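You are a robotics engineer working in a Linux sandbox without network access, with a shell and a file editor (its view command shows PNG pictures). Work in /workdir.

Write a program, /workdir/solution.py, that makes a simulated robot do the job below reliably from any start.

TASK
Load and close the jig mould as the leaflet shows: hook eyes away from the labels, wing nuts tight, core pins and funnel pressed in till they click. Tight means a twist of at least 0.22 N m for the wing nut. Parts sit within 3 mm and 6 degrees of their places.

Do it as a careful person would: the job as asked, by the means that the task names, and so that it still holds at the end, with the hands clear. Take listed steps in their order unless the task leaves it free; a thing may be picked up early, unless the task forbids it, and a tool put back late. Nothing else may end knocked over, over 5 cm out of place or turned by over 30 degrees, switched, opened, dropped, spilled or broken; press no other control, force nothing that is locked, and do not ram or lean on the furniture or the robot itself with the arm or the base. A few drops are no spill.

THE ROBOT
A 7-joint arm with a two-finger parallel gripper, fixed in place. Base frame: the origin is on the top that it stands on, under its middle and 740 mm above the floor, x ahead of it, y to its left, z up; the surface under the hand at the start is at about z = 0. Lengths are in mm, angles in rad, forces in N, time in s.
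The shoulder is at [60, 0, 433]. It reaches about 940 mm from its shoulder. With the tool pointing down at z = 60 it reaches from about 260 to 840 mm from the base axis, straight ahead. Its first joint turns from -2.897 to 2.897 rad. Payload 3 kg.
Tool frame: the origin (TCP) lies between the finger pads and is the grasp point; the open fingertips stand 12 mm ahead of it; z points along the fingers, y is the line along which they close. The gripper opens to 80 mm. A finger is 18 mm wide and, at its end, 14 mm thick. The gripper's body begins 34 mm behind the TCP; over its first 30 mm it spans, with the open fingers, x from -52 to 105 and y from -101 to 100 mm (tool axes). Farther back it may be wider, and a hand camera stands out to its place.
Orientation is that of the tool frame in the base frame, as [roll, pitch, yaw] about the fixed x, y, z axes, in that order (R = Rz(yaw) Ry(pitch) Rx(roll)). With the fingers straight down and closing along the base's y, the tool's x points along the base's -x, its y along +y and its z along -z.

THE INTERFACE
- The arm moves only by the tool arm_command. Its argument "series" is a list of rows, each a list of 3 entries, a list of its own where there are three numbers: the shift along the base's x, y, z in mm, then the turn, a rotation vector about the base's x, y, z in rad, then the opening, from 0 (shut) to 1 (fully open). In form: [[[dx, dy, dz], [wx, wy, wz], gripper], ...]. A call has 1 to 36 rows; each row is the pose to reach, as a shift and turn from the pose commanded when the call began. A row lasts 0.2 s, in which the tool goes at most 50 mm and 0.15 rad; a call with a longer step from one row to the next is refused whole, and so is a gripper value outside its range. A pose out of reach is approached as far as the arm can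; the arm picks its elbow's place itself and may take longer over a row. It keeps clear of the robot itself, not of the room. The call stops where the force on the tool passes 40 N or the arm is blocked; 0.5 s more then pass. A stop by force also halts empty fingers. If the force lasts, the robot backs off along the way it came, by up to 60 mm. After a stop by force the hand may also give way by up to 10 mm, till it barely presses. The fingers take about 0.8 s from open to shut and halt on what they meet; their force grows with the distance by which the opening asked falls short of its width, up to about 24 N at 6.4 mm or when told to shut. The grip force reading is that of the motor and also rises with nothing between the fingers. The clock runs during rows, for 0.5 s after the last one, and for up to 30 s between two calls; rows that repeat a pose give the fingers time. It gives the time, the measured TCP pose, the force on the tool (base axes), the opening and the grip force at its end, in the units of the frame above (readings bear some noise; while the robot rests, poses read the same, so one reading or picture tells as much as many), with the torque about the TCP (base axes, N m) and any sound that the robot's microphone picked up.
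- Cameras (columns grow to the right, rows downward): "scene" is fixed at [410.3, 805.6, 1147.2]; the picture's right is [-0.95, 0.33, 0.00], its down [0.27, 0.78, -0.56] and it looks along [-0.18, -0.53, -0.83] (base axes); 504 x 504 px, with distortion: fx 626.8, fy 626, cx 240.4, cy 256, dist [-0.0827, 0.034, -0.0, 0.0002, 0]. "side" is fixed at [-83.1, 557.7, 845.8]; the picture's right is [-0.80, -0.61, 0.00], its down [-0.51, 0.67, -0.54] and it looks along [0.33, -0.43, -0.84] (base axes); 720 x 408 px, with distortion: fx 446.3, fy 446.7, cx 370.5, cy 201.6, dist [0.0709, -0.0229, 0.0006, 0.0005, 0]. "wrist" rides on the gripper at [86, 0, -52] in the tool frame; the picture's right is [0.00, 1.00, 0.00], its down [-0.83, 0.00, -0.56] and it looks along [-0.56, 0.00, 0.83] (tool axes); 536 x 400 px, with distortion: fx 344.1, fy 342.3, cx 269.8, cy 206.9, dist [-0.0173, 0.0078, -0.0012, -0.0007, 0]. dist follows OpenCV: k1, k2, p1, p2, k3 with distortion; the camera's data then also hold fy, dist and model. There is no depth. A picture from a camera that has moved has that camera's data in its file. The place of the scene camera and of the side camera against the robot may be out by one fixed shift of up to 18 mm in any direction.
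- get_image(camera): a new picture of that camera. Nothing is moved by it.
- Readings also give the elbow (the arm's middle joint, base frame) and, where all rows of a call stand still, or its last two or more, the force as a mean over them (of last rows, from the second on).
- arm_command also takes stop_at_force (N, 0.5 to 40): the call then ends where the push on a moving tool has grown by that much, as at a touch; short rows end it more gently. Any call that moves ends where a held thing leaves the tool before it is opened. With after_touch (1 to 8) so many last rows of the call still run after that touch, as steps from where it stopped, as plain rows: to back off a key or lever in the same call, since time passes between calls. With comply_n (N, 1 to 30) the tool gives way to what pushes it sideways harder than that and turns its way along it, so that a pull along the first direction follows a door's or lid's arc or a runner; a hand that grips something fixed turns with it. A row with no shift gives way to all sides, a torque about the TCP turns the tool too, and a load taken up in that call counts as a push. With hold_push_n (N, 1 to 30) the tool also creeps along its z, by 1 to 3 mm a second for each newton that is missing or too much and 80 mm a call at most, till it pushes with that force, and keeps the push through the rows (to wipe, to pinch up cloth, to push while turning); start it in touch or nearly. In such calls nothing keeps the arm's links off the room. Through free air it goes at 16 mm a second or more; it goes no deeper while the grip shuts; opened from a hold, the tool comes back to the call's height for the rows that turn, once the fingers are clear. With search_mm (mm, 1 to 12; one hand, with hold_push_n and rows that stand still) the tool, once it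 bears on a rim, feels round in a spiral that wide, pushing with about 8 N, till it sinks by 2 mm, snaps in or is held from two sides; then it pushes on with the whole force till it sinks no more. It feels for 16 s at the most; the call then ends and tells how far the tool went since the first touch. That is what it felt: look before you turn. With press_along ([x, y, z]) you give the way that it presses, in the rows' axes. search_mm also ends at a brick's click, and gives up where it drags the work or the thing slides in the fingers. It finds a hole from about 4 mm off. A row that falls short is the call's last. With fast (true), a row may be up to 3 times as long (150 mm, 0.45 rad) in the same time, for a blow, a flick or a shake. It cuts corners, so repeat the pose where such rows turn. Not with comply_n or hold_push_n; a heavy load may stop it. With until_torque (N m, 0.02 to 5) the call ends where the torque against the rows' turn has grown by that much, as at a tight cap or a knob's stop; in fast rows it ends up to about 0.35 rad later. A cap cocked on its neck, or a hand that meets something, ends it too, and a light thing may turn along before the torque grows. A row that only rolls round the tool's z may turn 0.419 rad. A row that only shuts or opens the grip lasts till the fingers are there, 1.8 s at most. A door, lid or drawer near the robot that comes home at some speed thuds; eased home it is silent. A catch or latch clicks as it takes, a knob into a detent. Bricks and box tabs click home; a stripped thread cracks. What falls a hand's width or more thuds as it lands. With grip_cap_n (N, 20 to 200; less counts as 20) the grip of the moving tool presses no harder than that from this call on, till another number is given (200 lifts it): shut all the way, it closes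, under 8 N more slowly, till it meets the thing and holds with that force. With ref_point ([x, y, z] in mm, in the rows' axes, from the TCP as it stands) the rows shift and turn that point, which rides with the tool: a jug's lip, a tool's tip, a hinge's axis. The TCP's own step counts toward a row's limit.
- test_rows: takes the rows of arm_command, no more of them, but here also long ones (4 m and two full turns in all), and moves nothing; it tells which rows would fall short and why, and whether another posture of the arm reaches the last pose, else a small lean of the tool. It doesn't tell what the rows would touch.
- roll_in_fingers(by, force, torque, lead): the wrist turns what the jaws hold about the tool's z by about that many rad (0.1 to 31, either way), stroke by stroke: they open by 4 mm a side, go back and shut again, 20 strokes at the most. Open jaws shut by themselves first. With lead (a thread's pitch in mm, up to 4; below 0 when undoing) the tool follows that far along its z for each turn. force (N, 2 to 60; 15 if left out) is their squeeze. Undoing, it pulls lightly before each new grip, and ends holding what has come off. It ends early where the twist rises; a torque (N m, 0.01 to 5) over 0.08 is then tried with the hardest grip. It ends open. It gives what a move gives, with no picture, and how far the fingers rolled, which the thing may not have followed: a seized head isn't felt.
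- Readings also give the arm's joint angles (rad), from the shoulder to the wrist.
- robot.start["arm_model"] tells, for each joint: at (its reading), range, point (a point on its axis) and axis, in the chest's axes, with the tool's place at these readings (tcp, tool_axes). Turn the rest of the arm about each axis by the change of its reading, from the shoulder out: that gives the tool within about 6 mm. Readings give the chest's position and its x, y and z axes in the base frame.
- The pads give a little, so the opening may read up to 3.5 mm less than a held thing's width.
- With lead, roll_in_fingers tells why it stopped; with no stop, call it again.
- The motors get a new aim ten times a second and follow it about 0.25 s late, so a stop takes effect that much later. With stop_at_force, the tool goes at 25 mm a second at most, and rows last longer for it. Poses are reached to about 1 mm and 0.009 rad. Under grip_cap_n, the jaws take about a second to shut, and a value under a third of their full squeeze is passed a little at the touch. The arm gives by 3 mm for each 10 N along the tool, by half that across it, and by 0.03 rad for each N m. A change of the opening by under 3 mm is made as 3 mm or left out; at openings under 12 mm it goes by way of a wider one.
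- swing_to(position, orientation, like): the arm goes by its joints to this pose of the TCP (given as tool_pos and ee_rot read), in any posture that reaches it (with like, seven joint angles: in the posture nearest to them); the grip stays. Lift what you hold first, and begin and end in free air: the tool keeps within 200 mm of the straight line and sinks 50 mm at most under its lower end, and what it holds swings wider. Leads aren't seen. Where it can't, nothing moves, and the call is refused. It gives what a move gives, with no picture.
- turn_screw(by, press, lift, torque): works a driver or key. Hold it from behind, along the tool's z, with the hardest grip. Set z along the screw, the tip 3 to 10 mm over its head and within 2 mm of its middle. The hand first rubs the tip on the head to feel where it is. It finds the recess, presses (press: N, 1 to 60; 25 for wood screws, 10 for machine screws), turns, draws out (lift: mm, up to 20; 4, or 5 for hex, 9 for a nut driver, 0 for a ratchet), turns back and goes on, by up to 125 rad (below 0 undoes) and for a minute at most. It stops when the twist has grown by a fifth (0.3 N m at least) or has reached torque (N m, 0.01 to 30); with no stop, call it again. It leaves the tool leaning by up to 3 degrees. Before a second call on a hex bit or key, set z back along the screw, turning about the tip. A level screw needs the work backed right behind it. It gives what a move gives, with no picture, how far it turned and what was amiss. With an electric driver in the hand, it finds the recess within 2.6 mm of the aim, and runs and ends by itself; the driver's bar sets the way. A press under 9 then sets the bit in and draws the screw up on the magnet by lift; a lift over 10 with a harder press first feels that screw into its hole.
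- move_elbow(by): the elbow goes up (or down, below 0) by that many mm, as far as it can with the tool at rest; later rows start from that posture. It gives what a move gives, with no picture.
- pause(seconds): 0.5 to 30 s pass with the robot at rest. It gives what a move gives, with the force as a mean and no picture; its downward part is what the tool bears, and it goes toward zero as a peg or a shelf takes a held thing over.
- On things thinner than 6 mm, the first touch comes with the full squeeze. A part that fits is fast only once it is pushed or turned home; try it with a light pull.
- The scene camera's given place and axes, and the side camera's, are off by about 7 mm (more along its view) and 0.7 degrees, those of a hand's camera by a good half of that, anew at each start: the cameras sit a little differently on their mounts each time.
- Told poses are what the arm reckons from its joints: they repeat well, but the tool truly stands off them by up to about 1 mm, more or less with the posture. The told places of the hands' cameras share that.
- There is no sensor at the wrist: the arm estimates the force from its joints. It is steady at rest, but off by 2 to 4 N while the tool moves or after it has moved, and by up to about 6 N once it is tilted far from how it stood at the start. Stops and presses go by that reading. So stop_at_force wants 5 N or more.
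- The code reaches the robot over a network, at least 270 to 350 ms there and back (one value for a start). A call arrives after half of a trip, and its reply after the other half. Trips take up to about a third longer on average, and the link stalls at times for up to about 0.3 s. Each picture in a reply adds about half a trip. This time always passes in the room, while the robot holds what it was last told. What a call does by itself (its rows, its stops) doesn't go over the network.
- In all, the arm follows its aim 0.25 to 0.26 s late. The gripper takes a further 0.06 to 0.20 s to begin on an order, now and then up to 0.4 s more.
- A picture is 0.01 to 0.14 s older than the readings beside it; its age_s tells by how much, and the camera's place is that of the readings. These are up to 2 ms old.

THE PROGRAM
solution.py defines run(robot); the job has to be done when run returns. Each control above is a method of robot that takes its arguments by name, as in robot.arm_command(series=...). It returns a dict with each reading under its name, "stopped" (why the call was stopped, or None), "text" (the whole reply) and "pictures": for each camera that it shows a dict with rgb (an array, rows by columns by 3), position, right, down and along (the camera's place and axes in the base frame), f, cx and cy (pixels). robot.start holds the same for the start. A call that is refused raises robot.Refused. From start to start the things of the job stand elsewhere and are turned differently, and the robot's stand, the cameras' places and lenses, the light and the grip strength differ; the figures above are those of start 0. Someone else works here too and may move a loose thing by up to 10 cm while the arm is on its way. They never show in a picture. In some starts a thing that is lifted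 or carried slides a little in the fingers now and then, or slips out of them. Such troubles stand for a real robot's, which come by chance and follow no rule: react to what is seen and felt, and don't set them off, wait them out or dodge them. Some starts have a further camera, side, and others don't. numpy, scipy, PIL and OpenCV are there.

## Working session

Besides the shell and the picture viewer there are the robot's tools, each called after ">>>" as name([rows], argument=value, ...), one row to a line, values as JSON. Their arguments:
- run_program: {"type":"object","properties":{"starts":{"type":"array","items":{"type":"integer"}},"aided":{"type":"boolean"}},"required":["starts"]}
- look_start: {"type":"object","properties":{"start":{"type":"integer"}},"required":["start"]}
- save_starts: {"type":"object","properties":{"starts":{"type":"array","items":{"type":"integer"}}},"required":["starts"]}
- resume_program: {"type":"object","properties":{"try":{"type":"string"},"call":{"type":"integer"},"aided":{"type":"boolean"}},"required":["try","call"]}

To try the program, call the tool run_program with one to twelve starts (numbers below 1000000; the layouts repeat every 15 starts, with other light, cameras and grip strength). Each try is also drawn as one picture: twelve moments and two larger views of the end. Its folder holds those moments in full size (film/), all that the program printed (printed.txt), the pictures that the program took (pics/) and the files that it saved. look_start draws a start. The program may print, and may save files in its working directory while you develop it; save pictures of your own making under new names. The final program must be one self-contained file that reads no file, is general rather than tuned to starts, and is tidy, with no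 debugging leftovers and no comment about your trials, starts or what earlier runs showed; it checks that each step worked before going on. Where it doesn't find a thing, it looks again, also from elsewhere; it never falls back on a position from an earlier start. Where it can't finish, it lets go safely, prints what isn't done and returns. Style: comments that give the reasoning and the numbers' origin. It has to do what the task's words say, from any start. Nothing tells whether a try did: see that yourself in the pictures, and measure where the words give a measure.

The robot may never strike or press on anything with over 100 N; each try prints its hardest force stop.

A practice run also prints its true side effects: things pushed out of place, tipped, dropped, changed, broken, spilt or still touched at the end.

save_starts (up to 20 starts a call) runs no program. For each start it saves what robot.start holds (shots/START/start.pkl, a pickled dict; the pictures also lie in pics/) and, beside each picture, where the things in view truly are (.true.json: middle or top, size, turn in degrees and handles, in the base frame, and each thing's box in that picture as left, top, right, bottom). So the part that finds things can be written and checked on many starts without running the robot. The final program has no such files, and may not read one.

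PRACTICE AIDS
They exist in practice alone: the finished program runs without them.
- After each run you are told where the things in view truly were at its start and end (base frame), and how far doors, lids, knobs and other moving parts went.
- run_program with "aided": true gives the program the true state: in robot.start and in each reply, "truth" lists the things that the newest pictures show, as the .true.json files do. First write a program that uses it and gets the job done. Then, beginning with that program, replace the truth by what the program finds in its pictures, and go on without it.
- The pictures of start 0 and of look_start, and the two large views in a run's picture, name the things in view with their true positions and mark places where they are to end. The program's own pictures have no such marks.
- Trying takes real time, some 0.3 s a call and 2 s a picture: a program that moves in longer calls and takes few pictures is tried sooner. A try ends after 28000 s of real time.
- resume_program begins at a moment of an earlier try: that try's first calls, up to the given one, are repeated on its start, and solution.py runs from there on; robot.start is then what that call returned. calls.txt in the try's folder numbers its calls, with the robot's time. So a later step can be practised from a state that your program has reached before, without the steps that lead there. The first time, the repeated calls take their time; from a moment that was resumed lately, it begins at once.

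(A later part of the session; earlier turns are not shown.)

```bash
cd /workdir; cat src/c_vision.py; grep -n "KINDS" -A16 src/b_shapes.py | head -60
```

```text
# ----------------------------------------------------------------------------------------------
# Seeing
# ----------------------------------------------------------------------------------------------

def orientation_maps(image, weak):
    """Cosine and sine of twice the gradient's direction, faded out for gradients under `weak`."""
    gx, gy = (cv2.Sobel(image, cv2.CV_32F, *order, scale=0.125) for order in ((1, 0), (0, 1)))
    xx, yy, xy = (gx * gx).mean(2), (gy * gy).mean(2), (gx * gy).mean(2)
    return np.dstack([xx - yy, 2 * xy]) / (xx + yy + weak ** 2)[..., None]


def adjusted(place, change):
    """The pose shifted (mm) and turned (rad) along and about its own axes."""
    return place @ pose(*change[:3]) @ turn(change[3:])


def nudged(place, change):
    """The pose shifted and turned along and about the base's axes through its origin."""
    return pose(*place[:3, 3] + change[:3]) @ turn(change[3:]) @ pose(*-place[:3, 3]) @ place


# Tints as log(red / green) and log(blue / green) less those of the table's wood, and their spread.
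TINTS = {"wood": (0.03, 0.0, 0.14), "grey": (-0.15, 0.27, 0.11), "steel": (-0.12, 0.21, 0.11), "red": (0.8, 0.22, 0.28),
         "blue": (-0.55, 0.85, 0.3), "yellow": (0.05, -0.48, 0.19), "green": (-0.63, -0.5, 0.28),
         "orange": (0.7, -0.25, 0.3)}


def chroma(image):
    return image[..., ::2] - image[..., 1:2]


class View:
    """A picture of the wrist camera. `things` are those that may hide something in it."""

    def __init__(self, picture, tool, opening, mount, wood, things=()):
        self.picture, self.tool, self.camera = picture, tool, tool @ mount
        self.opening, self.wood, self.things, self.maps = opening, wood, list(things), {}
        # On a log scale an edge is as strong in the shade as in the light.
        self.image = cv2.GaussianBlur(np.log(picture["rgb"].astype(np.float32) + 14), (0, 0), 0.7)
        self.size = np.array(self.image.shape[1::-1])

    def middle(self):
        """The spot on the table that the camera looks at."""
        return self.camera[:2, 3] - self.camera[:2, 2] * self.camera[2, 3] / self.camera[2, 2]

    def pixels(self, points):
        local = (points - self.camera[:3, 3]) @ self.camera[:3, :3]
        x, y = (local[..., :2] / np.maximum(local[..., 2:], 10)).T
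        k1, k2, p1, p2, _ = self.picture["dist"]
        r = np.minimum(x * x + y * y, 2)
        scale = 1 + k1 * r + k2 * r * r
        u, v = x * scale + 2 * p1 * x * y + p2 * (r + 2 * x * x), y * scale + p1 * (r + 2 * y * y) + 2 * p2 * x * y
        return np.array([self.picture["f"] * u + self.picture["cx"], self.picture["fy"] * v + self.picture["cy"]]).T

    def shows(self, points, but=None):
        """Which points are in the picture and not behind the fingers or a thing other than `but`."""
        pixels = self.pixels(points)
        shown = ((pixels > 3) & (pixels < self.size - 4)).all(1)
        blockers = [(thing.shape, thing.place, 0.3) for thing in self.things if thing is not but]
        if but != "fingers":
            blockers.append((fingers(self.opening), self.tool, 0.8))
        for shape, place, margin in blockers:
            back = inverse(place)
            shown &= ~shape.hides(apply(back, points), apply(back, self.camera[:3, 3]), margin)
        return shown

    def own_edges(self, shape, place):
        """The shape's edges that it does not hide itself."""
        eye = apply(inverse(place), self.camera[:3, 3])
        edges = shape.contours(eye)
        return edges[~shape.hides(edges[:, :3], eye, -0.45)]

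    def visible_edges(self, shape, place, but=None):
        edges = self.own_edges(shape, place)
        return edges[self.shows(apply(place, edges[:, :3]), but)]

    def shown(self, shape, place):
        """The share of a thing that is in the picture and not behind another."""
        return len(self.visible_edges(shape, place)) / len(self.own_edges(shape, place))

    def project(self, edges, places):
        """Pixels and unit normals of edge samples, for one pose or many."""
        rotations = np.swapaxes(places[..., :3, :3], -1, -2)
        points = edges[:, :3] @ rotations + places[..., None, :3, 3]
        pixels = self.pixels(points)
        along = unit(self.pixels(points + 0.1 * edges[:, 3:] @ rotations) - pixels)
        return pixels, along[..., ::-1] * (-1, 1)

    def sample(self, image, pixels):
        return np.stack([map_coordinates(image[..., k], [pixels[..., 1], pixels[..., 0]], order=1, mode="nearest")
                         for k in range(image.shape[2])], -1)

    def colour(self, points):
        """The median colour at those of the points that can be seen, or None."""
        points = points[self.shows(points)]
        return np.median(self.sample(self.image, self.pixels(points)), 0) if len(points) else None

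    def nearness(self, red, blue, spread):
        return np.exp(-0.5 * np.square((chroma(self.image) - self.wood - (red, blue)) / spread).sum(2))

    def paint(self, image, place, solids, value):
        for corners in corners_of(moved(place, solids)):
            if ((corners - self.camera[:3, 3]) @ self.camera[:3, 2]).min() > 10:
                cv2.fillConvexPoly(image, cv2.convexHull(self.pixels(corners).astype(np.int32)), value)

    def tinted(self, tint):
        """A map of how well each pixel has the tint, from 0 to 1; the fingers' pixels count as 0.4."""
        if tint not in self.maps:
            light = self.image.mean(2)
            if tint.startswith("not "):
                result = 1 - self.tinted(tint[4:])
            elif tint == "thin":  # darker than what lies on both sides of it
                result = cv2.morphologyEx(light, cv2.MORPH_BLACKHAT, np.ones((11, 11))) / 0.3 - 0.2
            elif tint == "dark":
                result = (np.median(light) - light) / 0.4 - 0.6
            elif tint == "pale":  # white or steel; over known things that are not wooden it tells little
                most = np.ones_like(light)
                for thing in self.things:
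                    if thing.shape not in (HOLDER, RACK):
                        self.paint(most, thing.place, thing.shape.boxes, 0.35)
                result = np.minimum(most, self.tinted("not wood") * self.nearness(*TINTS["steel"][:2], 0.3))
            elif tint == "white":
                result = (light - cv2.medianBlur((40 * light).astype(np.uint8), 81) / 40) / 0.25
            else:
                result = self.nearness(*TINTS[tint])
            result = np.clip(result, 0, 1).astype(np.float32)
            self.paint(result, self.tool, fingers(self.opening).boxes, 0.4)
            result[[0, -1]], result[:, [0, -1]] = 0.4, 0.4  # so does all that is outside the picture
            self.maps[tint] = result
        return self.maps[tint]

    def likeness(self, patch, spots):
        """For each (x, y, z, yaw), the share of the patch's points that have its tint."""
        tint, (x, y, z), shares = patch[0], patch[1].T, []
        for part in np.array_split(spots, len(spots) // 5000 + 1):  # in parts, to spare the memory
            c, s = np.cos(part[:, 3:]), np.sin(part[:, 3:])
            points = part[:, None, :3] + np.stack([c * x - s * y, s * x + c * y, 0 * c + z], 2)
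            pixels = np.clip(self.pixels(points).round().astype(int), 0, self.size - 1)
            shares.append(self.tinted(tint)[pixels[..., 1], pixels[..., 0]].mean(1))
        return np.concatenate(shares)

    def search(self, kind, height, middle, reach, heading=None, most=6):
        """Things of a kind that stand at that height within reach of the middle, as (score, pose)."""
        steps = np.arange(-(reach // kind.step), reach // kind.step + 1) * kind.step
        x, y = (grid.ravel() for grid in np.meshgrid(steps, steps))
        pivot = apply(pose(*middle[:2], height, heading or 0.0), kind.pivot)
        spots = np.c_[pivot[0] + x, pivot[1] + y, 0 * x + height, 0 * x][np.hypot(x, y) <= reach]
        pixels = self.pixels(spots[:, :3] + (0, 0, kind.rings[0][1][0, 2]))
        spots = spots[((pixels > 0) & (pixels < self.size)).all(1)]
        yaw_step = min(0.2, 1.2 * kind.step / kind.radius)
        if not kind.period:
            yaws = np.zeros(1)
        elif heading is None:
            yaws = np.arange(0, kind.period, yaw_step)
        else:
            yaws = heading + np.arange(-0.4, 0.41, yaw_step)
        scores, patches = np.ones(len(spots)), kind.rings + kind.patches
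        for number, (tint, points) in enumerate(patches):
            if number == len(kind.rings):
                spots, scores = np.repeat(spots, len(yaws), 0), np.repeat(scores, len(yaws))
                spots[:, 3] = np.resize(yaws, len(spots))
            share = self.likeness((tint, points - kind.pivot), spots)
            spots, scores = spots[share > 0.42], (scores * share ** (1 / len(patches)))[share > 0.42]
        found = []
        while len(spots) and len(found) < most:
            best = spots[np.argmax(scores)]
            close = np.linalg.norm(spots[:, :2] - best[:2], axis=1) < max(6, 3 * kind.step)
            if kind.period:
                close &= np.abs(wrapped((spots[:, 3] - best[3]) * 2 * PI / kind.period)) < 1
            order = np.argsort(-scores[close])[:300]
            places = np.array([pose(*spot) @ pose(*-kind.pivot) for spot in spots[close][order]])
            edges = self.visible_edges(kind.shape, places[0])
            if len(edges) >= 6:
                place = places[np.argmax(scores[close][order] + self.agreement(edges, places, 1.5))]
                place, support = self.fit(kind.shape, place, [5, 5, 0, 0, 0, 0.1 * bool(kind.period)])
                found.append((scores.max() * support * self.shown(kind.shape, place) ** 0.5, place))
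            spots, scores = spots[~close], scores[~close]
        return sorted(found, key=lambda sighting: -sighting[0])

    def silhouette(self, shape, place):
        """Points in the thing's frame that are seen inside its outline, and others just outside of it."""
        if shape.wire is not None:
            return shape.wire[::2, :3], shape.wire[::4, :3] * (1.4, 1.15, 1)
        eye, steps = apply(inverse(place), self.camera[:3, 3]), np.linspace(-1.3, 1.3, 21) * shape.size
        points = shape.middle + dots(steps, steps, 0)[:, :2] @ np.linalg.svd([eye - shape.middle])[2][1:]
        inner, near, far = (shape.hides(2 * points - eye, eye, margin)
                            for margin in (-0.5, 0.7, max(4, shape.size / 6)))
        return points[inner], points[far & ~near]

    def suits(self, name, place, places, blur, count):
        """For poses near the given one: how well a part's edges and tint suit the picture, at `count` points each."""
        shape, tint = KINDS[name].shape, FALLEN[name][0]
        edges, inner, outer = (part[::len(part) // count + 1]
                               for part in (self.own_edges(shape, place), *self.silhouette(shape, place)))

        def share(points, places):
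            pixels = self.pixels(points @ places[:, :3, :3].transpose(0, 2, 1) + places[:, None, :3, 3])
            pixels = np.clip(pixels.round().astype(int), 0, self.size - 1)
            return self.tinted(tint)[pixels[..., 1], pixels[..., 0]].mean(1)

        scores = share(inner, places)
        some = scores > 0.2
        if some.any():
            contrast = scores[some] - share(outer, places[some])
            scores[some] = self.agreement(edges, places[some], blur, True) + 0.5 * contrast
        return scores * some

    def glimpses(self, name, rest, period, height, middle, reach):
        """The few poses in which a fallen part, resting so at that height, suits the picture best."""
        shape = KINDS[name].shape
        step = 1.5 if shape is HOOK else max(2.5, shape.size / 25)
        rest = shifted(rest, *-apply(rest, shape.middle)[:2], height - shape.foot(rest))
        spots = dots(*(np.arange(at - reach, at + reach, step) for at in middle[:2]), apply(rest, shape.middle)[2] + 3)
        spots = spots[self.shows(spots)] * (1, 1, 0)
        likely = self.likeness((FALLEN[name][0], apply(rest, shape.middle) + ring(min(6, shape.size), 0)),
                               np.c_[spots, spots[:, 2]])
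        spots = spots[(likely > 0.2) | (shape is HOOK)]
        yaws, found = np.arange(0, period or 1e-3, min(0.3, 1.4 * step / shape.size)), []
        scores = np.zeros((len(yaws), len(spots)))
        for k, yaw in enumerate(yaws if len(spots) else ()):
            places = np.tile(pose(yaw=yaw) @ rest, (len(spots), 1, 1))
            places[:, :3, 3] += spots
            scores[k] = self.suits(name, pose(*middle[:2], 0, yaw) @ rest, places, 2.5, 24)
        while scores.any() and len(found) < 4:
            k, best = np.unravel_index(scores.argmax(), scores.shape)
            found.append(pose(*spots[best], yaws[k]) @ rest)
            scores[np.ix_(np.abs(wrapped(yaws - yaws[k])) < 1, np.linalg.norm(spots - spots[best], axis=1) < 9)] = 0
        return found

    def locate(self, shape, place, reach, twist, doubt, but=None):
        """By edges alone, the pose within reach and twist of the given one; also gives the support."""
        step, size = max(1, reach / 12), np.abs(shape.boxes[:, :, :2]).max()
        steps = np.arange(-reach, reach + 0.1, step)
        yaws = np.linspace(-twist, twist, 2 * int(twist * size / step / 1.5) + 1) if twist else [0]
        places = np.array([pose(x, y) @ turned for turned in (spun(place, yaw) for yaw in yaws) for x in steps
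                           for y in steps])
        edges = self.visible_edges(shape, place, but)
        if len(edges) < 6:
            return place, 0.0
        scores = self.agreement(edges[::len(edges) // 90 + 1], places, 1.5 * step)
        # Where the edges leave it open, the thing has stayed.
        scores -= 0.002 * np.linalg.norm((places - place)[:, :2, 3], axis=1)
        guesses = places[np.argsort(-scores)[:12:4]]
        fits = [self.fit(shape, guess, doubt, but) if step < 1.5 else
                self.locate(shape, guess, 2 * step, min(twist, 2 * step / size), doubt, but) for guess in guesses]
        return max(fits, key=lambda fit: fit[1])

    def without_known(self, maps):
        """The orientation maps less the edges that run along those of the known things, and less the leaflet."""
        known = np.zeros_like(maps)
        for thing in self.things:
            pixels, normals = self.project(self.visible_edges(thing.shape, thing.place, thing), thing.place)
            for pixel, (x, y) in zip(pixels, normals):
                along = (2 if len(thing.shape.blocks) == 0 else 7) * np.array([-y, x])
                cv2.line(known, *(tuple(np.int32(pixel + way * along + 0.5)) for way in (-1, 1)),
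                         (x * x - y * y, 2 * x * y), 5)
        maps = maps * ((maps * known).sum(2) <= 0.8 * np.linalg.norm(maps, axis=2))[..., None]
        for thing in self.things:
            if thing.shape is LEAFLET:
                self.paint(maps, thing.place, thing.shape.boxes, 0)
        return maps

    def agreement(self, edges, places, blur, novel=False):
        """For each pose, how well the picture's edges, or only the novel ones, agree with the given ones: -1 to 1."""
        if (blur, novel) not in self.maps:
            maps = orientation_maps(self.image, 0.025)
            self.maps[blur, novel] = cv2.GaussianBlur(self.without_known(maps) if novel else maps, (0, 0), blur)
        scores = []
        for part in np.array_split(places, len(places) // 1000 + 1):
            pixels, normals = self.project(edges, part)
            c, s = self.sample(self.maps[blur, novel], pixels).T
            nx, ny = normals.T
            inside = ((pixels > 0) & (pixels < self.size - 1)).all(-1).T
            scores.append(((c * (nx * nx - ny * ny) + s * 2 * nx * ny) * inside).mean(0))
        return np.concatenate(scores)

    def match(self, edges, place, reach):
        """For each sample the picture's edge within reach px across it: pixels, normals and weights."""
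        pixels, normals = self.project(edges, place)
        offsets = np.arange(-reach - 1, reach + 1.01, 0.5)
        strip = pixels[:, None, None] + offsets[:, None] * normals[:, None, None]
        strip = strip + np.array([-1.2, 0, 1.2])[:, None, None] * (normals[:, ::-1] * (1, -1))[:, None, None]
        # Edges are put half way up in the picture's own scale; the log would pull them to the dark side.
        profile = np.exp(self.sample(self.image, strip)).mean(1)
        slope = np.linalg.norm(profile[:, 2:] - profile[:, :-2], axis=2) / profile.mean((1, 2))[:, None] / 3 ** 0.5
        before, here, after, offsets = slope[:, :-2], slope[:, 1:-1], slope[:, 2:], offsets[2:-2]
        peaks = here * ((here >= before) & (here >= after))
        best = np.arange(len(edges)), np.argmax(peaks * np.exp(-0.5 * (offsets / reach) ** 2), 1)
        bend = np.minimum(before[best] - 2 * here[best] + after[best], -1e-6)
        offset = offsets[best[1]] + np.clip(0.25 * (before[best] - after[best]) / bend, -0.25, 0.25)
        return pixels + offset[:, None] * normals, normals, peaks[best] ** 2 / (peaks[best] ** 2 + 0.03 ** 2)

    def fit(self, shape, place, doubt, but=None):
        """The pose that fits the picture's edges best, and the share of them that it explains.

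        `doubt` tells by how much the given pose may be off along and about the base's axes.
        """
        change, support = fit_edges([(self, shape, lambda change: nudged(place, change), but)], doubt,
                                    (4, 2.5, 1.5, 1.5))
        return nudged(place, change), support[0]


def fit_edges(sights, doubt, reaches):
    """The changes, each about as large as its doubt, that lay shapes' edges on those of pictures.

    A sight is (view, shape, the shape's pose as a function of the changes, the thing that it is).
    Also gives the share of each sight's edges that is explained.
    """
    doubt = np.maximum(doubt, 1e-6)
    change, support = np.zeros(len(doubt)), np.zeros(len(sights))
    trials = np.vstack([change, np.diag(0.01 * doubt)])
    for reach in reaches:
        matches = {}
        for k, (view, shape, placing, but) in enumerate(sights):
            edges = view.visible_edges(shape, placing(change), but)
            if len(edges) >= 6:
                matches[k] = edges, *view.match(edges, placing(change), reach)
        support[:] = 0
        for _ in range(3):
            # In units of the doubt the prior has the weight 1, like an edge that is good to 1 px.
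            normal, pull = np.eye(len(doubt)), change / doubt
            for k, (edges, targets, normals, weights) in matches.items():
                view, _, placing, _ = sights[k]
                pixels = view.project(edges, np.array([placing(change + trial) for trial in trials]))[0]
                misses = ((pixels - targets) * normals).sum(2)
                slopes, trust = (misses[1:] - misses[0]) / 0.01, weights / (1 + (misses[0] / (reach / 3)) ** 2)
                normal, pull = normal + slopes * trust @ slopes.T, pull + slopes * trust @ misses[0]
                support[k] = np.mean(weights * (np.abs(misses[0]) < 1.0))
            change = change - doubt * np.linalg.solve(normal, pull)
    return change, support


def settle(name, place, views, changes, blur):
    """Of the shifts and turns about a part's middle, the one that suits the views best: (score, pose)."""
    places = np.tile(place, (len(changes), 1, 1))
    places[:, :3, :3] = Rotation.from_rotvec(changes[:, 3:]).as_matrix() @ place[:3, :3]
    places[:, :3, 3] += changes[:, :3] + (place[:3, :3] - places[:, :3, :3]) @ KINDS[name].shape.middle
    scores = np.mean([view.suits(name, place, places, blur, 60) for view in views], 0)
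    return scores.max(), places[scores.argmax()]


def refine(name, place, views, spread):
    """A random search, in narrowing rounds, for the pose that suits the views best."""
    random = np.random.default_rng(0)
    for share, blur in ((1, 2.5), (0.7, 2.5), (0.4, 1.5), (0.2, 1.5), (0.1, 1.5)):
        changes = share * np.array(spread) * random.normal(size=(100 + 60 * np.count_nonzero(spread), 6))
        changes[0] = 0
        score, place = settle(name, place, views, changes, blur)
    return score, place


def seek_fallen(name, views, middle, reach, likely=()):
    """The poses at which a fallen part may lie, as (score, pose), the surest first; the `likely` ones are tried too.

    One picture gives a line of sight, the others the distance along it. A part is taken to lie level,
    and on the table, unless it suits the pictures clearly better tilted or higher up.
    """
    shape, guesses = KINDS[name].shape, []
    for view, (rest, period), height in itertools.product(views[:2], FALLEN[name][1], (0, 20, 44)):
        for place in view.glimpses(name, rest, period, height, middle, reach):
            sight = view.camera[:3, 3] - apply(place, shape.middle)
            ups = np.arange(-14, 15, 1.5)[:, None] if height else np.zeros((1, 1))
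            guesses.append(settle(name, place, views, np.c_[ups * sight / sight[2], 0 * ups * sight], 2.5))
    places = []
    for _, place in sorted(guesses, key=lambda guess: -guess[0]):
        if len(places) < 14 and not any(np.abs((place - other)[:3] * (10, 10, 10, 1)).max() < 4 for other in places):
            places.append(place)
    tilt, spin = min(0.2, 6 / shape.size), min(0.2, 2.5 / shape.size)
    found = [(settle(name, place, views, np.zeros((1, 6)), 1.5), 0) for place in likely]
    for place in places:
        up = abs(shape.foot(place)) > 0.01
        level = refine(name, place, views, [1.5, 1.5, 2 * up, 0, 0, spin])
        found += [(level, 0.05 * up), (refine(name, level[1], views, [1.5, 1.5, 3, tilt, tilt, spin]), 0.15)]

    def merit(score, place):
        """Steel on steel shows little tint, so a close fit counts as well; a third of the edges fit anywhere."""
        shown = np.array([view.shown(shape, place) for view in views]) + 1e-3
        support = [view.fit(shape, place, [0.7, 0.7, 0.5, 0.02, 0.02, 0.02])[1] for view in views]
        worth = score * shown.mean() ** 0.3 + np.average(support, weights=shown) * shown.mean() ** 0.5 - 0.35
        if shape is HOOK:  # seen edge on, it is one line, and that fits any long edge
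            worth *= min(1, 2 * np.mean([abs(place[:3, 2] @ unit((view.camera - place)[:3, 3])) for view in views]))
        return worth

    return sorted([(merit(score, place) - doubt, place) for (score, place), doubt in found if shape.foot(place) > -2.5],
                  key=lambda sighting: -sighting[0])


def calibrate(views, mount, landmarks=()):
    """The camera's true pose on the hand, from the fingers and from (shape, pose) seen in many views.

    The told pose may be out by some 4 mm, more along the view, and by 0.007 rad. The fingers fix the
    shift; things further off, seen from several sides, fix the turn.
    """
    def seen(view, change):
        return view.camera @ inverse(view.tool @ adjusted(mount, change))

    def darkness(view, mounts, outs, zs):
        ys = [side * (view.opening / 2 + out) for side in (-1, 1) for out in outs]
        points = np.array([(8.75, y, z, 1) for y in ys for z in zs])
        points = points @ (view.camera @ inverse(mounts)).transpose(0, 2, 1)
        return -view.sample(view.image, view.pixels(points[..., :3])).mean((1, 2))

    if not landmarks:  # a first guess: the pads are dark up to their white bands and down to their tips
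        shifts = itertools.product(np.arange(-9, 9.1), np.arange(-9, 9.1), range(-14, 15, 2))
        mounts = np.array([mount @ pose(*shift) for shift in shifts])
        bands = [darkness(view, mounts, [8.4], (-3, 1, 5)) - darkness(view, mounts, [10.4], (-3, 1, 5))
                 for view in views]
        tips = [darkness(view, mounts, (3, 7), [8]) - darkness(view, mounts, (3, 7), [10.6]) for view in views]
        mount = mounts[np.argmax(sum(bands + tips))]
    sights = []
    for view in views:
        view.camera = view.tool @ mount
        sights.append((view, fingers(view.opening), lambda c, v=view: seen(v, c[:6]) @ v.tool, "fingers"))
        for number, (shape, place) in enumerate(landmarks):
            def placing(change, view=view, place=place, first=6 + 3 * number):
                x, y, yaw = change[first:first + 3]
                return seen(view, change[:6]) @ place @ pose(x, y, 0, yaw)

            sights.append((view, shape, placing, None))
    doubt = [3, 3, 3, 0.005, 0.005, 0.005] + [3, 3, 0.01] * len(landmarks)
    change, support = fit_edges(sights, doubt, (6, 4, 3, 2, 1.5, 1.5))
    if support.max() < 0.5:
        raise Trouble("the fingers are not seen well enough to calibrate the camera")
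    for view in views:
        view.camera, view.maps = view.tool @ adjusted(mount, change[:6]), {}
    return adjusted(mount, change[:6])


167:KINDS = {kind.name: kind for kind in [
168-    Kind("mould base", BASE, 0, 2 * PI, 7, [("grey", ring(4, 26))],
169-         [("grey", dots((-122, 122), (-44, 0, 44), 26)), ("grey", dots((-72, -24, 24, 72), (44,), 26)),
170-          ("not grey", dots([x + aside for x in POCKETS for aside in (-13, 13)], (LABEL_Y,), 26)),
171-          ("grey", dots((-48, 0, 48), (LABEL_Y,), 26))]),
172-    Kind("cover", COVER, 0, 2 * PI, 4, [("dark", ring(11, 31, y=BOSS_Y)), ("grey", ring(11, 31, y=BOSS_Y)),
173-                                        ("not dark", ring(50, 10, y=BOSS_Y))],
174-         [("grey", dots((-123, -70, 70, 123), (-32, 0, 32), 10)), ("not grey", dots((-142, 142), (-25, 0, 25), 0))]),
175-    *[Kind(tint + " insert", INSERT, 0, 2 * PI, 2, [("grey", ring(2, 18, y=-20, count=4)), (tint, ring(11, 18, y=-20))],
176-           [(tint, dots((-12, 12), (0, 16, 32), 18))]) for tint in INSERT_TINTS],
177-    Kind("hook", HOOK, 18.3, 2 * PI, 1.3, [("thin", dots((0,), (-25.5,), 1.1)), ("wood", ring(16, 1.1, y=-25.5))],
178-         [("thin", HOOK.wire[17:29:2, :3]), ("thin", dots((-5, 0, 3, 8), (27,), 1.1)),
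179-          ("thin", dots((-9,), (-14, -10, 4, 14, 22, 25), 1.1)),
180-          ("not thin", dots((-13.5, -4.5), (-15, 5, 14, 22), 1.1))]),
181-    Kind("dowel", DOWEL, 7, 0, 1.5, [("grey", ring(2.5, 40)), ("wood", ring(16, 40, count=12))]),
182-    Kind("washer", WASHER, 0, 0, 1.5, [("yellow", ring(7.7, 8, count=12)), ("wood", ring(19, 4, count=12))]),
183-    Kind("wing nut", NUT, 0, PI, 1.5, [("not wood", ring(6, 11, count=12)), ("wood", ring(27, 10, count=12))],
```

```bash
cd /workdir; cat src/f_hands.py
```

```text
# ----------------------------------------------------------------------------------------------
# Picking up and bringing to the mould
# ----------------------------------------------------------------------------------------------

GIVE = 3.7  # by so much the pads' give may lessen the reading of a width


class Grip:
    """The hand's pose on a part, the opening to come with, and the width that a good hold reads."""

    def __init__(self, place, opening, width, cost=0.0, may_swivel=False):
        self.place, self.opening, self.width, self.cost = place, opening, width, cost
        self.least = 0.3 if may_swivel else max(0.3, width - GIVE)

    def way(self, thing):
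        """The hand's poses on its way to the thing: at the carrying height, 40 mm off, and there."""
        there = thing.place @ self.place
        near = there @ pose(z=-40)
        return raised(near), near, there


def tips_at(x, y, z, yaw, lean):
    """The tool pose that has the fingertips at that point; the more they lean, the more it is their lower corner."""
    aside = np.clip(13 * lean, -9, 9)
    return hand(x, y, z + (9 - abs(aside)) * abs(np.sin(lean)), yaw, lean) @ pose(aside, 0, -12)


def all_round(z, opening, width):
    return [Grip(tips_at(0, 0, z, yaw, lean), opening, width, 1.5 * abs(lean))
            for yaw in np.arange(0, 2 * PI, PI / 8) for lean in LEANS]


# On the table the camera limits the lean one way, and the box on the hand's back the other.
LEANS = (0, 0.3, -0.35, 0.55, 0.84)
ACROSS = (-PI / 2, PI / 2)  # the fingers close along the part's x
# The fingertips reach 12 mm past the TCP; these heights leave them 2 mm or more above what lies beneath.
GRIPS = {
    INSERT: [Grip(hand(0, y, 23.5, yaw, lean), 48, 31.5, cost + 1.5 * abs(lean)) for yaw in ACROSS
             for y, cost in ((-14, 0), (-26, 0.15), (25, 0.15), (32, 0.4)) for lean in (0, -0.2, 0.2, -0.4)]
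    + [Grip(hand(0, 0, 23.5, yaw, lean), 80, 71.5, 0.8 + 1.5 * abs(lean)) for yaw in (0, PI)
       for lean in (0, -0.2, -0.4)],
    HOOK: [Grip(hand(-9, 7.5, 10.2, yaw), 16, 1.2) for yaw in ACROSS],  # by its shank, over the rack's channel
    DOWEL: all_round(25, 30, 11.2),
    COVER: [Grip(hand(0, BOSS_Y, 25, yaw), 56, 31.7) for yaw in ACROSS],
    WASHER: all_round(2.5, 40, 20.6),
    # Up to 0.5 rad off its wings the pads still hold the nut by its hub.
    NUT: [Grip(hand(0, 0, 14.5, yaw + aside), 34, 15.2, abs(aside) / 2) for yaw in (0, PI)
          for aside in (0, -0.42, 0.42)]
    + [Grip(hand(0, 0, 14.5, yaw), 54, 37.2, 0.6) for yaw in ACROSS],
    PIN: all_round(2.5, 28, 12.8),
    FUNNEL: all_round(5, 46, 29.6),
}


# Where a part that lies anyhow can be pinched: spot, closing line (None for any round its axis), opening, width.
PINCHES = {
    INSERT: [((0, y, 9), (1, 0, 0), 48, 31.5) for y in (-20, 26)] + [((0, 0, 9), (0, 1, 0), 80, 71.5)]
    + [((0, y, 9), (0, 0, 1), 34, 17.5) for y in (-26, 26)],
    HOOK: [((-9, y, 1.1), (1, 0, 0), 16, 1.2) for y in (7.5, 3.5, 11.5)],
    DOWEL: [((0, 0, 35), None, 30, 11.2)],
    COVER: [],
    WASHER: [((0, 0, 4), None, 40, 20.6)],
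    NUT: [((0, 0, 14), (1, 0, 0), 54, 37.2)],
    PIN: [((0, 0, 10), None, 28, 12.8)],
    FUNNEL: [((0, 0, 13), None, 46, 29.6)],
}


def tips_height(thing, z):
    """How low the fingertips go to take a fallen part at that height.

    A hook's wire is so thin that they have to go down till they touch what it lies on.
    """
    return z - 3.5 if thing.shape is HOOK else max(z - 8, thing.shape.foot(thing.place) + 1.5)


def pinches(thing, leans=LEANS):
    """Grips from above with a level closing line, however the part lies."""
    place, grips = thing.place, []
    for spot, closing, opening, width in PINCHES[thing.shape]:
        x, y, z = apply(place, spot)
        z = tips_height(thing, z)
        if closing:
            lines = [place[:3, :3] @ closing]
        elif tilt_of(place) > 0.3:
            lines = [unit(np.cross(place[:3, 2], (0, 0, 1)))]
        else:
            lines = circle(0, 0, 0, 1, 8, 0, PI)[:, :3]
        yaws = [np.arctan2(-line[0], line[1]) + half for line in lines if abs(line[2]) < 0.4 for half in (0, PI)]
        grips += [Grip(inverse(place) @ tips_at(x, y, z, yaw, lean), opening, width, 0.2 + abs(lean))
                  for yaw in yaws for lean in leans]
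    return grips


def snatches(thing):
    """Grips from any side and off the middle, to get a part out of a corner."""
    back, grips = inverse(thing.place), []
    points = apply(thing.place, thing.shape.contours(apply(back, thing.middle + (0, 0, 1e3)))[:, :3])
    along = np.linalg.svd(points[:, :2] - points[:, :2].mean(0))[2][0]
    for aside in np.arange(0, 2 * PI, PI / 8):
        frame = pose(*thing.middle[:2], 0, np.arctan2(along[1], along[0]) + aside)
        x, y, z = apply(inverse(frame), points).T
        for at in np.arange(-24, 25, 4):
            # The fingers are 18 mm wide. They must overlap the part by 3 mm, and pass all that is near them.
            held, passed = np.abs(x - at) < 6, np.abs(x - at) < 11
            if held.sum() > 2 and np.ptp(y[passed]) < 74:
                low, high = y[passed].min(), y[passed].max()
                height = tips_height(thing, (z[held].min() + z[held].max()) / 2)
                cost = 0.03 * abs(at) + 0.4 * abs(np.sin(2 * aside))
                grips += [Grip(back @ frame @ tips_at(at, (low + high) / 2, height, 0, lean), min(80, high - low + 8),
                               high - low, cost + abs(lean), True) for lean in LEANS[:4]]
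    return grips


def right_way_up(thing):
    """Whether it can go to its seat as it lies. A pin that lies on its side can: the hand leans one way to
    pick it up and the other to put it in."""
    return thing.place[2, 2] > (-0.4 if thing.shape in IN_HOLES else 0.7)


def seating_grips(thing):
    """The grips in which a part can be put into its seat."""
    if not right_way_up(thing):
        return []
    if thing.shape is HOOK and thing.fallen:
        return pinches(thing)
    if thing.place[2, 2] > 0.7:
        return GRIPS[thing.shape]
    return [grip for grip in pinches(thing) if grip.place[2, 2] < -0.3]


def rolling(thing):
    """Grips in which a part that is not the right way up can be rolled towards that, and by how much.

    From one end of the leans to the other is 68 degrees, and the part drops the rest of a quarter turn.
    A hook has no side to rest on, so it is tipped past the upright, with the hand high enough for that.
    """
    first, last = (0.79, -0.95) if thing.shape is HOOK else (-0.35, 0.84)
    roll = turn([0, last - first, 0])
    grips = [grip for grip in pinches(thing, [first]) if not right_way_up(thing)
             and (thing.place @ grip.place @ roll @ inverse(grip.place))[2, 2] > thing.place[2, 2] + 0.4]
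    return grips, last - first


def touches(spots):
    """Ways to rest the shut fingertips, or one of the open ones, on one of these spots."""
    ways, yaws = [], np.arange(0, 2 * PI, PI / 8)
    for spot, yaw, lean, aside in itertools.product(spots, yaws, (0, -0.3, 0.3, -0.5, 0.6), (0, -47, 47)):
        place = hand(*spot, yaw, lean) @ pose(7 * np.sign(lean), aside, -12)
        ways.append(Grip(place, 80 * bool(aside), 0, 0.5 * bool(aside) + 1.5 * abs(lean) + 0.004 * np.hypot(*spot[:2])))
    return ways


# The heavy mould slides out from between the pads unless one of them is behind the boss that it is drawn by.
TOWS = [Grip(hand(0, BOSS_Y, 27, yaw + aside), 56, 31.7, 2 * abs(aside)) for yaw in (0, PI)
        for aside in np.arange(-1.05, 1.1, 0.15)]
TOUCHES = {INSERT: touches(dots((-10, 0, 10), (-26, 26), 18)), RACK: touches(dots(np.arange(-72, 73, 24), (-19,), 18)),
           WASHER: touches([(0, 0, 8)])}
ANY_TURN = (DOWEL, WASHER, NUT, PIN, FUNNEL)  # these may go to their seats turned in any way


def awkwardness(place):
    """The wrist is at ease with the camera towards the robot, but near the column with it outwards."""
    radius, azimuth, _, yaw = to_polar(place)[:4]
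    return 0.12 * abs(wrapped(yaw - azimuth - PI * (radius < 300)))


class Hands:
    """Chooses grips, picks parts up and brings them over their seats."""

    def __init__(self, arm, bench):
        self.arm, self.bench, self.known_reach = arm, bench, {}
        self.mishaps = []  # the hand's poses in grips that came to nothing
        self.grip = None  # how the load is held

    def in_reach(self, place):
        """Whether the arm's model finds a way down to the pose."""
        key = tuple(np.round(to_polar(place) / (15, 0.06, 15, 0.1, 0.1, 0.1)))
        if key not in self.known_reach:
            self.known_reach[key] = any(self.arm.routes(*start, raised(place), [place], lambda path: True)
                                        for start in ((self.arm.place, self.arm.joints), self.arm.at_ease))
        return self.known_reach[key]

    def crowding(self, thing, grip, slack=0.0):
        """A cost for how closely the hand would pass other things on its way to the grip."""
        # A fallen part may lie on other things, which the fingertips are then free to touch.
        solids = np.vstack([HAND, finger_boxes(grip.opening, 6.5 if thing.fallen else 12)])
        solids = np.vstack([moved(place, solids) for place in between(grip.way(thing)[0], grip.way(thing)[1:], 20)])
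        room = gap(solids, self.bench.obstacles(thing))
        if room + slack < (1.5 if thing.fallen else 2.5) or lowest(thing.place @ grip.place, HAND) + slack < 4:
            return np.inf
        return 0.03 * max(0, 12 - room) + 0.06 * max(0, 20 - gap(solids, self.bench.strangers))

    def seat_options(self, shape, seat, grip):
        """The seat, turned in the ways that are open to the part in this grip, the easiest first."""
        seats, solids, obstacles = [seat], HAND, self.bench.obstacles()
        if shape in ANY_TURN:
            seats = [spun(seat, yaw - yaw_of(seat @ grip)) for yaw in np.arange(0, 2 * PI, PI / 6)]
            solids = np.vstack([HAND, finger_boxes(2 * shape.rounds[0, 2] + 12, 5)])
        options = []
        for option in seats:
            there = self.bench.mould.place @ option @ grip
            way = np.vstack([moved(there, HAND), *(moved(shifted(there, z=up), solids) for up in (12, 30, 50))])
            if lowest(there, HAND) > 4 and gap(way, obstacles) > 3:
                options.append((awkwardness(there) + 0.5 * abs(np.cos(yaw_of(option @ grip))), option, there))
        return sorted(options, key=lambda option: option[0])

    def plans(self, things, seat=None, grips=None):
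        """The (thing, grip) that can be picked up and, if a seat is given, put there: the best first."""
        ways = []
        for thing in things:
            for grip in seating_grips(thing) if grips is None else grips:
                there = thing.place @ grip.place
                mishaps = sum(np.abs((there - mishap)[:3] * (20, 20, 20, 1)).max() < 4 for mishap in self.mishaps)
                ways.append((grip.cost + awkwardness(there) + 0.7 * mishaps, thing, grip))
        ways.sort(key=lambda way: way[0])
        for first in range(0, len(ways), 48):  # the rest is dear to work out, so the most promising go first
            plans = []
            for cost, thing, grip in ways[first:first + 48]:
                cost += self.crowding(thing, grip)
                if cost < np.inf:
                    options = [(0, None, None)] if seat is None else self.seat_options(thing.shape, seat, grip.place)
                    plans += [(cost + options[0][0], thing, grip, options)] if options else []
            for _, thing, grip, options in sorted(plans, key=lambda plan: plan[0]):
                seat_in_reach = (there is None or self.in_reach(there) for _, _, there in options)
                if self.in_reach(thing.place @ grip.place) and any(seat_in_reach):
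                    yield thing, grip

    def come_over(self, plans, shift=(0, 0)):
        """Go above the first of the plans that the arm can follow; None if there is none."""
        self.arm.rise(CARRY)
        for thing, grip in itertools.islice(plans, 40):
            high, near, there = grip.way(thing)
            with contextlib.suppress(NoWay):
                self.bench.travel(high, [near, there, shifted(there, *shift)])
                return thing, grip
        return None

    def stand_over(self, point, depth):
        """An upright pose at the point from which the hand can go so far down, and up again.

        Close to the column the arm may have to take another posture for it.
        """
        arm = self.arm
        overs = [hand(*point, yaw_of(arm.place) + half) for half in (0, PI)]
        if arm.reaches([at_height(overs[0], arm.height), shifted(overs[0], z=-depth), shifted(overs[0], z=25)]):
            return overs[0]
        arm.rise(CARRY)
        for over in overs:
            with contextlib.suppress(NoWay):
                self.bench.travel(at_height(over, CARRY), [shifted(over, z=-depth)])
                return over
        raise Trouble("the hand cannot stand over the part")

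    def make_room(self, thing, parts, seat):
        """Slide a thing by the shortest free way to where the parts (itself, or those on it) can be taken."""
        bench, group = self.bench, [thing, *(part for part in parts if part is not thing)]
        places, others = [member.place for member in group], bench.obstacles(*group)
        least = min(4, gap(moved(thing.place, thing.shape.boxes), others) - 0.5)
        demands, angles = ((20, 0.2), (8, 0.5)), np.arange(0, 2 * PI, PI / 8)
        for (room, cost), reach, angle in itertools.product(demands, range(30, 151, 20), angles):
            shift = reach * np.array([np.cos(angle), np.sin(angle)])
            way = [moved(shifted(thing.place, *shift * share), thing.shape.boxes)
                   for share in np.arange(0.125, 1.1, 0.125)]
            if gap(np.vstack(way), others) < least or gap(way[-1], np.vstack([others, bench.strangers])) < 15:
                continue
            for member, place in zip(group, places):
                member.place = shifted(place, *shift)
            grips = [grip for grip in GRIPS[parts[0].shape] if grip.cost < cost]
            roomy = all(any(gap(moved(part.place @ grip.place, HAND), others) > room
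                            for _, grip in self.plans([part], seat, grips)) for part in parts)
            for member, place in zip(group, places):
                member.place = place
            if roomy and self.slide(thing, shift, group[1:]):
                return
        raise NoWay(f"no room can be made round the {thing.name}")

    def slide(self, thing, shift, riders=()):
        """Draw a thing along the table under a fingertip. Tells whether the hand had a way to do so."""
        arm, bench = self.arm, self.bench
        others = bench.obstacles(thing, *riders)

        def free(touch):
            solids = moved(thing.place @ touch.place, np.vstack([HAND, finger_boxes(touch.opening)]))
            return all(gap(moved(pose(*np.multiply(shift, share)), solids), others) > 2.5
                       for share in np.arange(0, 1.1, 0.125))

        ways = sorted(TOUCHES[thing.shape], key=lambda touch: touch.cost + awkwardness(thing.place @ touch.place))
        plans = ((thing, touch) for touch in ways if free(touch) and self.crowding(thing, touch) < np.inf)
        plan = self.come_over(plans, shift)
        if plan is None:
            return False
        bench.follow(thing, riders, 8)
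        _, near, there = plan[1].way(thing)
        arm.grip(plan[1].opening)
        arm.go(at_height(near, arm.height), near, there @ pose(z=-8), step=20)
        arm.feel(there @ pose(z=6))
        start = arm.place
        # The pads hold better than the table does; the push is kept above the error of its reading.
        arm.press(9, 3)
        for goal in between(start, [shifted(start, *shift)], 16):
            if arm.height < start[2, 3] - 5:  # the fingertip is slipping off
                break
            arm.press(9, 0, between(arm.place, [at_height(goal, arm.height)], 4))
        arm.ease()
        for member in (thing, *riders):
            member.place = shifted(member.place, *(arm.place - start)[:2, 3])
        arm.go(arm.place @ pose(z=-40), step=15)
        arm.rise(CARRY)
        bench.follow(thing, riders, 30)
        return True

    def pick(self, thing, grip):
        """From above the thing: look twice, since it may have been moved, and take it."""
        arm, bench = self.arm, self.bench
        arm.grip(grip.opening)
        self.mishaps.append(thing.place @ grip.place)  # till the part is in its seat
        try:
            for _ in range(2):
                if not bench.measure(thing) or self.crowding(thing, grip, 1.2) == np.inf:
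                    raise Lost(f"the {thing.name} is not where it was")
                _, near, there = grip.way(thing)
                if arm.height > near[2, 3] + 10:
                    arm.go(at_height(near, arm.height), near, step=25)
            self.close_on(thing, grip, near, there)
        except Lost as trouble:
            if not thing.fallen:
                raise
            bench.refute(thing)
            raise Trouble(trouble)
        # The pads centre and square the part across themselves; along them it stays as it lay.
        x, _, z = (inverse(arm.place) @ there)[:3, 3]
        bench.held, bench.in_hand, self.grip = thing, pose(x, 0, z) @ inverse(grip.place), grip
        thing.origin, thing.parted = thing.place, None
        arm.rise(arm.height + 15, step=5)  # pins and dowels are drawn out of holes
        arm.rise(CARRY)

    def close_on(self, thing, grip, near, there):
        arm = self.arm
        arm.trim(near)
        goal = shifted(arm.place, *(there - near)[:2, 3], there[2, 3] - arm.height)
        # The force reading swings in a quick move, so a stop counts only if it comes again in a slow one.
        arm.feel(goal @ pose(z=-8), step=3, force=7)
        if arm.feel(goal, step=1) and distance(arm.place, goal) > (4.5 if thing.fallen else 2):
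            arm.go(near, step=15)
            raise Lost(f"the fingers touched something on their way to the {thing.name}")
        if not grip.least < arm.grip(0) < grip.width + 2.5:
            arm.grip(grip.opening)
            arm.go(near, step=15)
            raise Lost(f"the fingers did not close on the {thing.name}")

    def holds(self):
        return self.bench.held is not None and self.arm.width > max(0.3, self.grip.least - GIVE)

    def check_hold(self, view):
        thing = self.bench.held
        if not self.holds() or self.bench.measure_held(view) < 0.3:
            raise Trouble(f"the {thing.name} is no longer in the fingers as it was")

    def bring(self, seat, hover):
        """Hold the load `hover` mm over its seat, as measured in pictures that show both."""
        bench = self.bench
        for _, seat, there in self.seat_options(bench.held.shape, seat, inverse(bench.in_hand)):
            with contextlib.suppress(NoWay):
                bench.travel(raised(there), [there])
                break
        else:
            raise NoWay(f"no way to the seat of the {bench.held.name}")
        self.align(seat, hover)
        return seat

    def align(self, seat, hover):
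        arm, bench = self.arm, self.bench
        for _ in range(5):
            view = bench.look()
            self.check_hold(view)
            # A camera that looks nearly level cannot measure the mould, and the cover may hide it.
            if view.camera[2, 2] < -0.5 and not bench.measure_mould(view) and bench.held.shape is not COVER:
                raise Lost("the mould is not where it was")
            goal = shifted(bench.mould.place @ seat, z=hover) @ inverse(bench.in_hand)
            if gap(moved(shifted(goal, z=-hover), HAND), bench.obstacles()) < 1:
                raise Trouble(f"the {bench.held.name} has turned in the fingers")
            settled = distance(arm.place, goal) < 2 and np.linalg.norm(turn_between(arm.place, goal)) < 0.03
            if arm.height > goal[2, 3] + 8:
                arm.go(at_height(goal, arm.height), shifted(goal, z=3), step=20)
            if arm.trim(goal) and settled:
                arm.trim(goal)
            if settled:
                return
        raise Trouble(f"the {bench.held.name} does not keep still in the fingers")

    def above(self, seat):
        """How far the load still is above its seat."""
        return (self.arm.place @ self.bench.in_hand - self.bench.mould.place @ seat)[2, 3]

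    def set_down(self, place):
        """Set the load down in that pose, which may be in a hole of the holder."""
        arm, bench, thing = self.arm, self.bench, self.bench.held
        there = place @ inverse(bench.in_hand)
        bench.travel(raised(there), [there])
        arm.go(shifted(there, z=16), step=20)
        arm.trim(shifted(there, z=16))
        arm.lower(there[2, 3] - 2, step=1.2)
        if thing.shape in IN_HOLES and not thing.fallen and arm.height > there[2, 3] + 4:
            arm.press(10, 5, search_mm=4)
        thing.place, bench.held = place, None
        arm.grip(self.grip.opening)
        arm.go(arm.place @ pose(z=-40), step=15)
        if thing.fallen or not bench.measure(thing, 5):
            bench.lose(thing)

    def put_back(self):
        """Take the load back to where it was; a part that had fallen goes to a free spot instead."""
        arm, bench = self.arm, self.bench
        arm.ease()
        arm.rise(arm.height + 15, step=5)
        arm.rise(CARRY)
        bench.measure_held(bench.look())
        if not bench.held.fallen:
            with contextlib.suppress(NoWay):
                return self.set_down(bench.held.origin)
        self.set_aside(0, lambda: True)

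    def set_aside(self, roll, will_do):
        """Set the load down on a free spot as it lay but rolled by so much, if possible so that `will_do` holds."""
        bench, thing = self.bench, self.bench.held
        thing.fallen = True
        tool = thing.origin @ self.grip.place @ turn([0, roll, 0])
        foot = min(thing.shape.foot(tool @ bench.in_hand), lowest(tool, finger_boxes(0)), lowest(tool, HAND) - 7)
        height = tool[2, 3] - foot
        others = np.vstack([bench.obstacles(), bench.strangers])
        tools = [spun(shifted(tool, *np.array((x, y, height)) - tool[:3, 3]), yaw) for x, y in bench.free_spots()
                 for yaw in np.arange(0, 2 * PI, PI / 4)]
        # Room on both sides of the spot leaves the choice from which of them to take the part up again.
        rooms = [min(gap(moved(spun(there, half), HAND), others) for half in (0, PI)) for there in tools]
        ways = sorted(zip(rooms, tools), key=lambda way: awkwardness(way[1]) - 0.02 * min(way[0], 40))
        tools = [there for _, there in ways if gap(moved(there, HAND), others) > 8 and self.in_reach(there)][:24]
        for strict, there in itertools.product((True, False), tools):
            thing.place = there @ bench.in_hand
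            if not strict or will_do():
                with contextlib.suppress(NoWay):
                    return self.set_down(thing.place)
        raise NoWay(f"no free spot for the {thing.name}")

    def rearrange(self, thing, seat):
        """Roll a part over, or else move it to where it is better to get at. Tells whether there was a way to."""
        def goes_on():
            return any(self.plans([thing], seat)) or any(self.plans([thing], grips=rolling(thing)[0]))

        for grips, roll in (rolling(thing), (seating_grips(thing) + pinches(thing), 0), (snatches(thing), 0)):
            plan = self.come_over(self.plans([thing], grips=grips))
            if plan:
                self.pick(*plan)
                self.set_aside(roll, lambda: roll or goes_on())
                return True
        return False

    def draw_mould(self, goal, near_enough):
        """Slide the covered mould along the table, by the cover's boss, till its middle is at the goal."""
        arm, bench = self.arm, self.bench
        cover = bench.seated("cover")[0]
        for _ in range(5):
            shift = goal - bench.mould.place[:2, 3]
            if np.hypot(*shift) < near_enough:
                return
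            for shift in np.outer((1, 0.8, 0.6), shift):
                tows = [tow for tow in TOWS if gap(moved(shifted(cover.place @ tow.place, *shift), HAND), STAND) > 3]
                plan = self.come_over(self.plans([cover], grips=tows), shift)
                if plan:
                    break
            else:
                raise NoWay("no way to the cover's boss")
            arm.grip(plan[1].opening)
            if not bench.measure_mould(bench.look()):
                raise Lost("the mould is not where it was")
            _, near, there = plan[1].way(cover)
            arm.go(near, step=20)
            self.close_on(cover, plan[1], near, there)
            # The arm and the pads give by about 6 mm before the mould follows.
            arm.command(between(arm.place, [shifted(arm.place, *shift + 6 * unit(shift))], 4))
            bench.move_mould(shifted(bench.mould.place, *shift))
            arm.grip(70)
            arm.rise(CARRY)
            if not bench.measure_mould(bench.look(), 40):
                raise Lost("the mould has not followed the hand")
        raise Trouble("the mould cannot be slid along the table")

    def let_go(self, seat, *margins):
        """Leave the load in the mould: open by each margin more than its width, and rise a little in between."""
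        thing, self.bench.held = self.bench.held, None
        self.bench.seat(thing, seat)
        self.arm.ease()
        for margin in margins:
            self.arm.grip(self.grip.width + margin)
            self.arm.rise(self.arm.height + (25 if margin == margins[-1] else 9), step=12)
```

```bash
cd /workdir; cat dev/pv.py dev/t51.py dev/t53.py; ls runs | tail -30; cat runs/052_start202/printed.txt | head -40
```

```text
from vz import *
import json
def pic(f,mount=TOLD_MOUNT,wood=None,opening=80):
    j=json.load(open(f[:-3]+'json')); c=dict(j); c['rgb']=cv2.imread(f)[:,:,::-1].copy(); c.setdefault('f',c.get('fx'))
    return View(c,told(c)@inverse(TOLD_MOUNT),opening,mount,wood)
def surveys(run):
    F=sorted(glob.glob(f'/workdir/runs/{run}*/pics/*_wrist.png'),key=lambda f:int(os.path.basename(f).split('_')[0]))[1:]; G=[[]]
    for f in F:
        j=json.load(open(f[:-3]+'json'))
        if j['position'][2]>300: G[-1].append(f)
        elif G[-1]: G.append([])
    G=[g for g in G if len(g)>3]; V=[pic(f) for f in G[0][:5]]
    wood=np.median([chroma(v.image[::4,::4]) for v in V],(0,1,2))
    for v in V: v.wood=wood
    m=calibrate(V,TOLD_MOUNT); b=Bench(None,None); b.enter({'mould base':1},V); V=[pic(f,m,wood) for f in G[0][:10]]
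    m=calibrate(V,m,[(BASE,b.things[0].place)])
    return [[pic(f,m,wood) for f in g] for g in G]
from vz import *
from multiprocessing import Pool
def one(run):
    log=open(f'/workdir/runs/{run}/log.txt').read(); import re
    n=int(re.search(r'survey (\d+) views',log)[1]); last=ld(run,n+1); V=[]
    for k in range(1,n+1):
        v=ld(run,k); v.wood=last.wood; v.camera=v.tool@last.c['mount']; v.things=[]; V.append(v)
    b=Bench(None,None); b.things=[t for t in last.th if t.shape in (BASE,LEAFLET)]; out=[]
    for name,count in PARTS.items():
        P=b.sightings(KINDS[name],V); T=[t for t in last.th if t.name==name]
        out.append((name,count,[round(min([distance(p,t.place) for t in T])) for p in P])) if len(P)!=count or len(T)!=count else None
        b.things+=[Thing(name,KINDS[name].shape,p) for p in P[:count]]
    return run,out
if __name__=='__main__':
    for r in sorted(glob.glob('/workdir/runs/050*')+glob.glob('/workdir/runs/049*'))[::-1]: print(one(os.path.basename(r)),flush=True)
from pv import *
G=surveys('052_start202'); print([len(g) for g in G]); k=KINDS['dowel']; ims=[]
for gi,g in enumerate(G[:2]):
  for n,v in enumerate(g):
    R=v.search(k,7,v.middle(),380); print(gi,n,v.middle().round(),[(round(float(s),2),*p[:2,3].round().astype(int).tolist()) for s,p in R])
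    P=pose(398,-610,7)
    if gi or not v.shows(np.array([[398,-610,47.]]))[0]: continue
    p,s=v.fit(DOWEL,P,[3,3,0,0,0,0]); print('      ',[round(float(v.likeness((t,pts-k.pivot),np.array([[*p[:3,3],0]]))[0]),2) for t,pts in k.rings],round(s,2))
    ims.append(draw(v,[(DOWEL,p)],k=3,pad=40,text=str(n)))
for n in (687,697,704,747):
    f=glob.glob(f'/workdir/runs/052_start202/pics/{n}_wrist.png')
    if f: ims.append(cv2.imread(f[0])); print(n,P6(pic(f[0]).tool))
tile(ims)
048_start122
048_start124
048_start125
048_start126
048_start127
048_start128
049_start135
049_start137
049_start139
049_start140
049_start141
049_start142
049_start143
049_start145
050_start150
050_start152
050_start154
050_start155
050_start161
050_start162
050_start164
051_start152
052_start200
052_start201
052_start202
052_start203
052_start204
052_start205
052_start207
052_start208
Trying again: no dowel is in sight.
Trying again: the dowel is not where it was.
Trying again: the arm stopped in row 4: the force on the tool passed its limit at 48 N (the readings are from after the stop).
Trying again: the arm stopped in row 4: the force on the tool passed its limit at 41 N (the readings are from after the stop).
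Trying again: the arm stopped in row 4: the force on the tool passed its limit at 55 N (the readings are from after the stop).
Trying again: the arm stopped in row 4: the force on the tool passed its limit at 47 N (the readings are from after the stop).
Trying again: the arm stopped in row 4: the force on the tool passed its limit at 50 N (the readings are from after the stop).
Trying again: the arm stopped in row 5: the force on the tool passed its limit at 48 N (the readings are from after the stop).
Trying again: the arm stopped in row 5: the force on the tool passed its limit at 82 N (the readings are from after the stop).
Gave up on dowel 2: the arm stopped in row 5: the force on the tool passed its limit at 57 N (the readings are from after the stop).
Not done: dowel 2, checking hook 1, checking hook 2, checking hook 3, checking hook 4, the cover, drawing the mould out, washer 1, washer 2, wing nut 1, running wing nut 1 down, wing nut 2, tightening wing nut 2, tightening wing nut 1, checking wing nut 2, putting the mould back, core pin 1, core pin 2, core pin 3, core pin 4, the funnel, clearing the hand.
```

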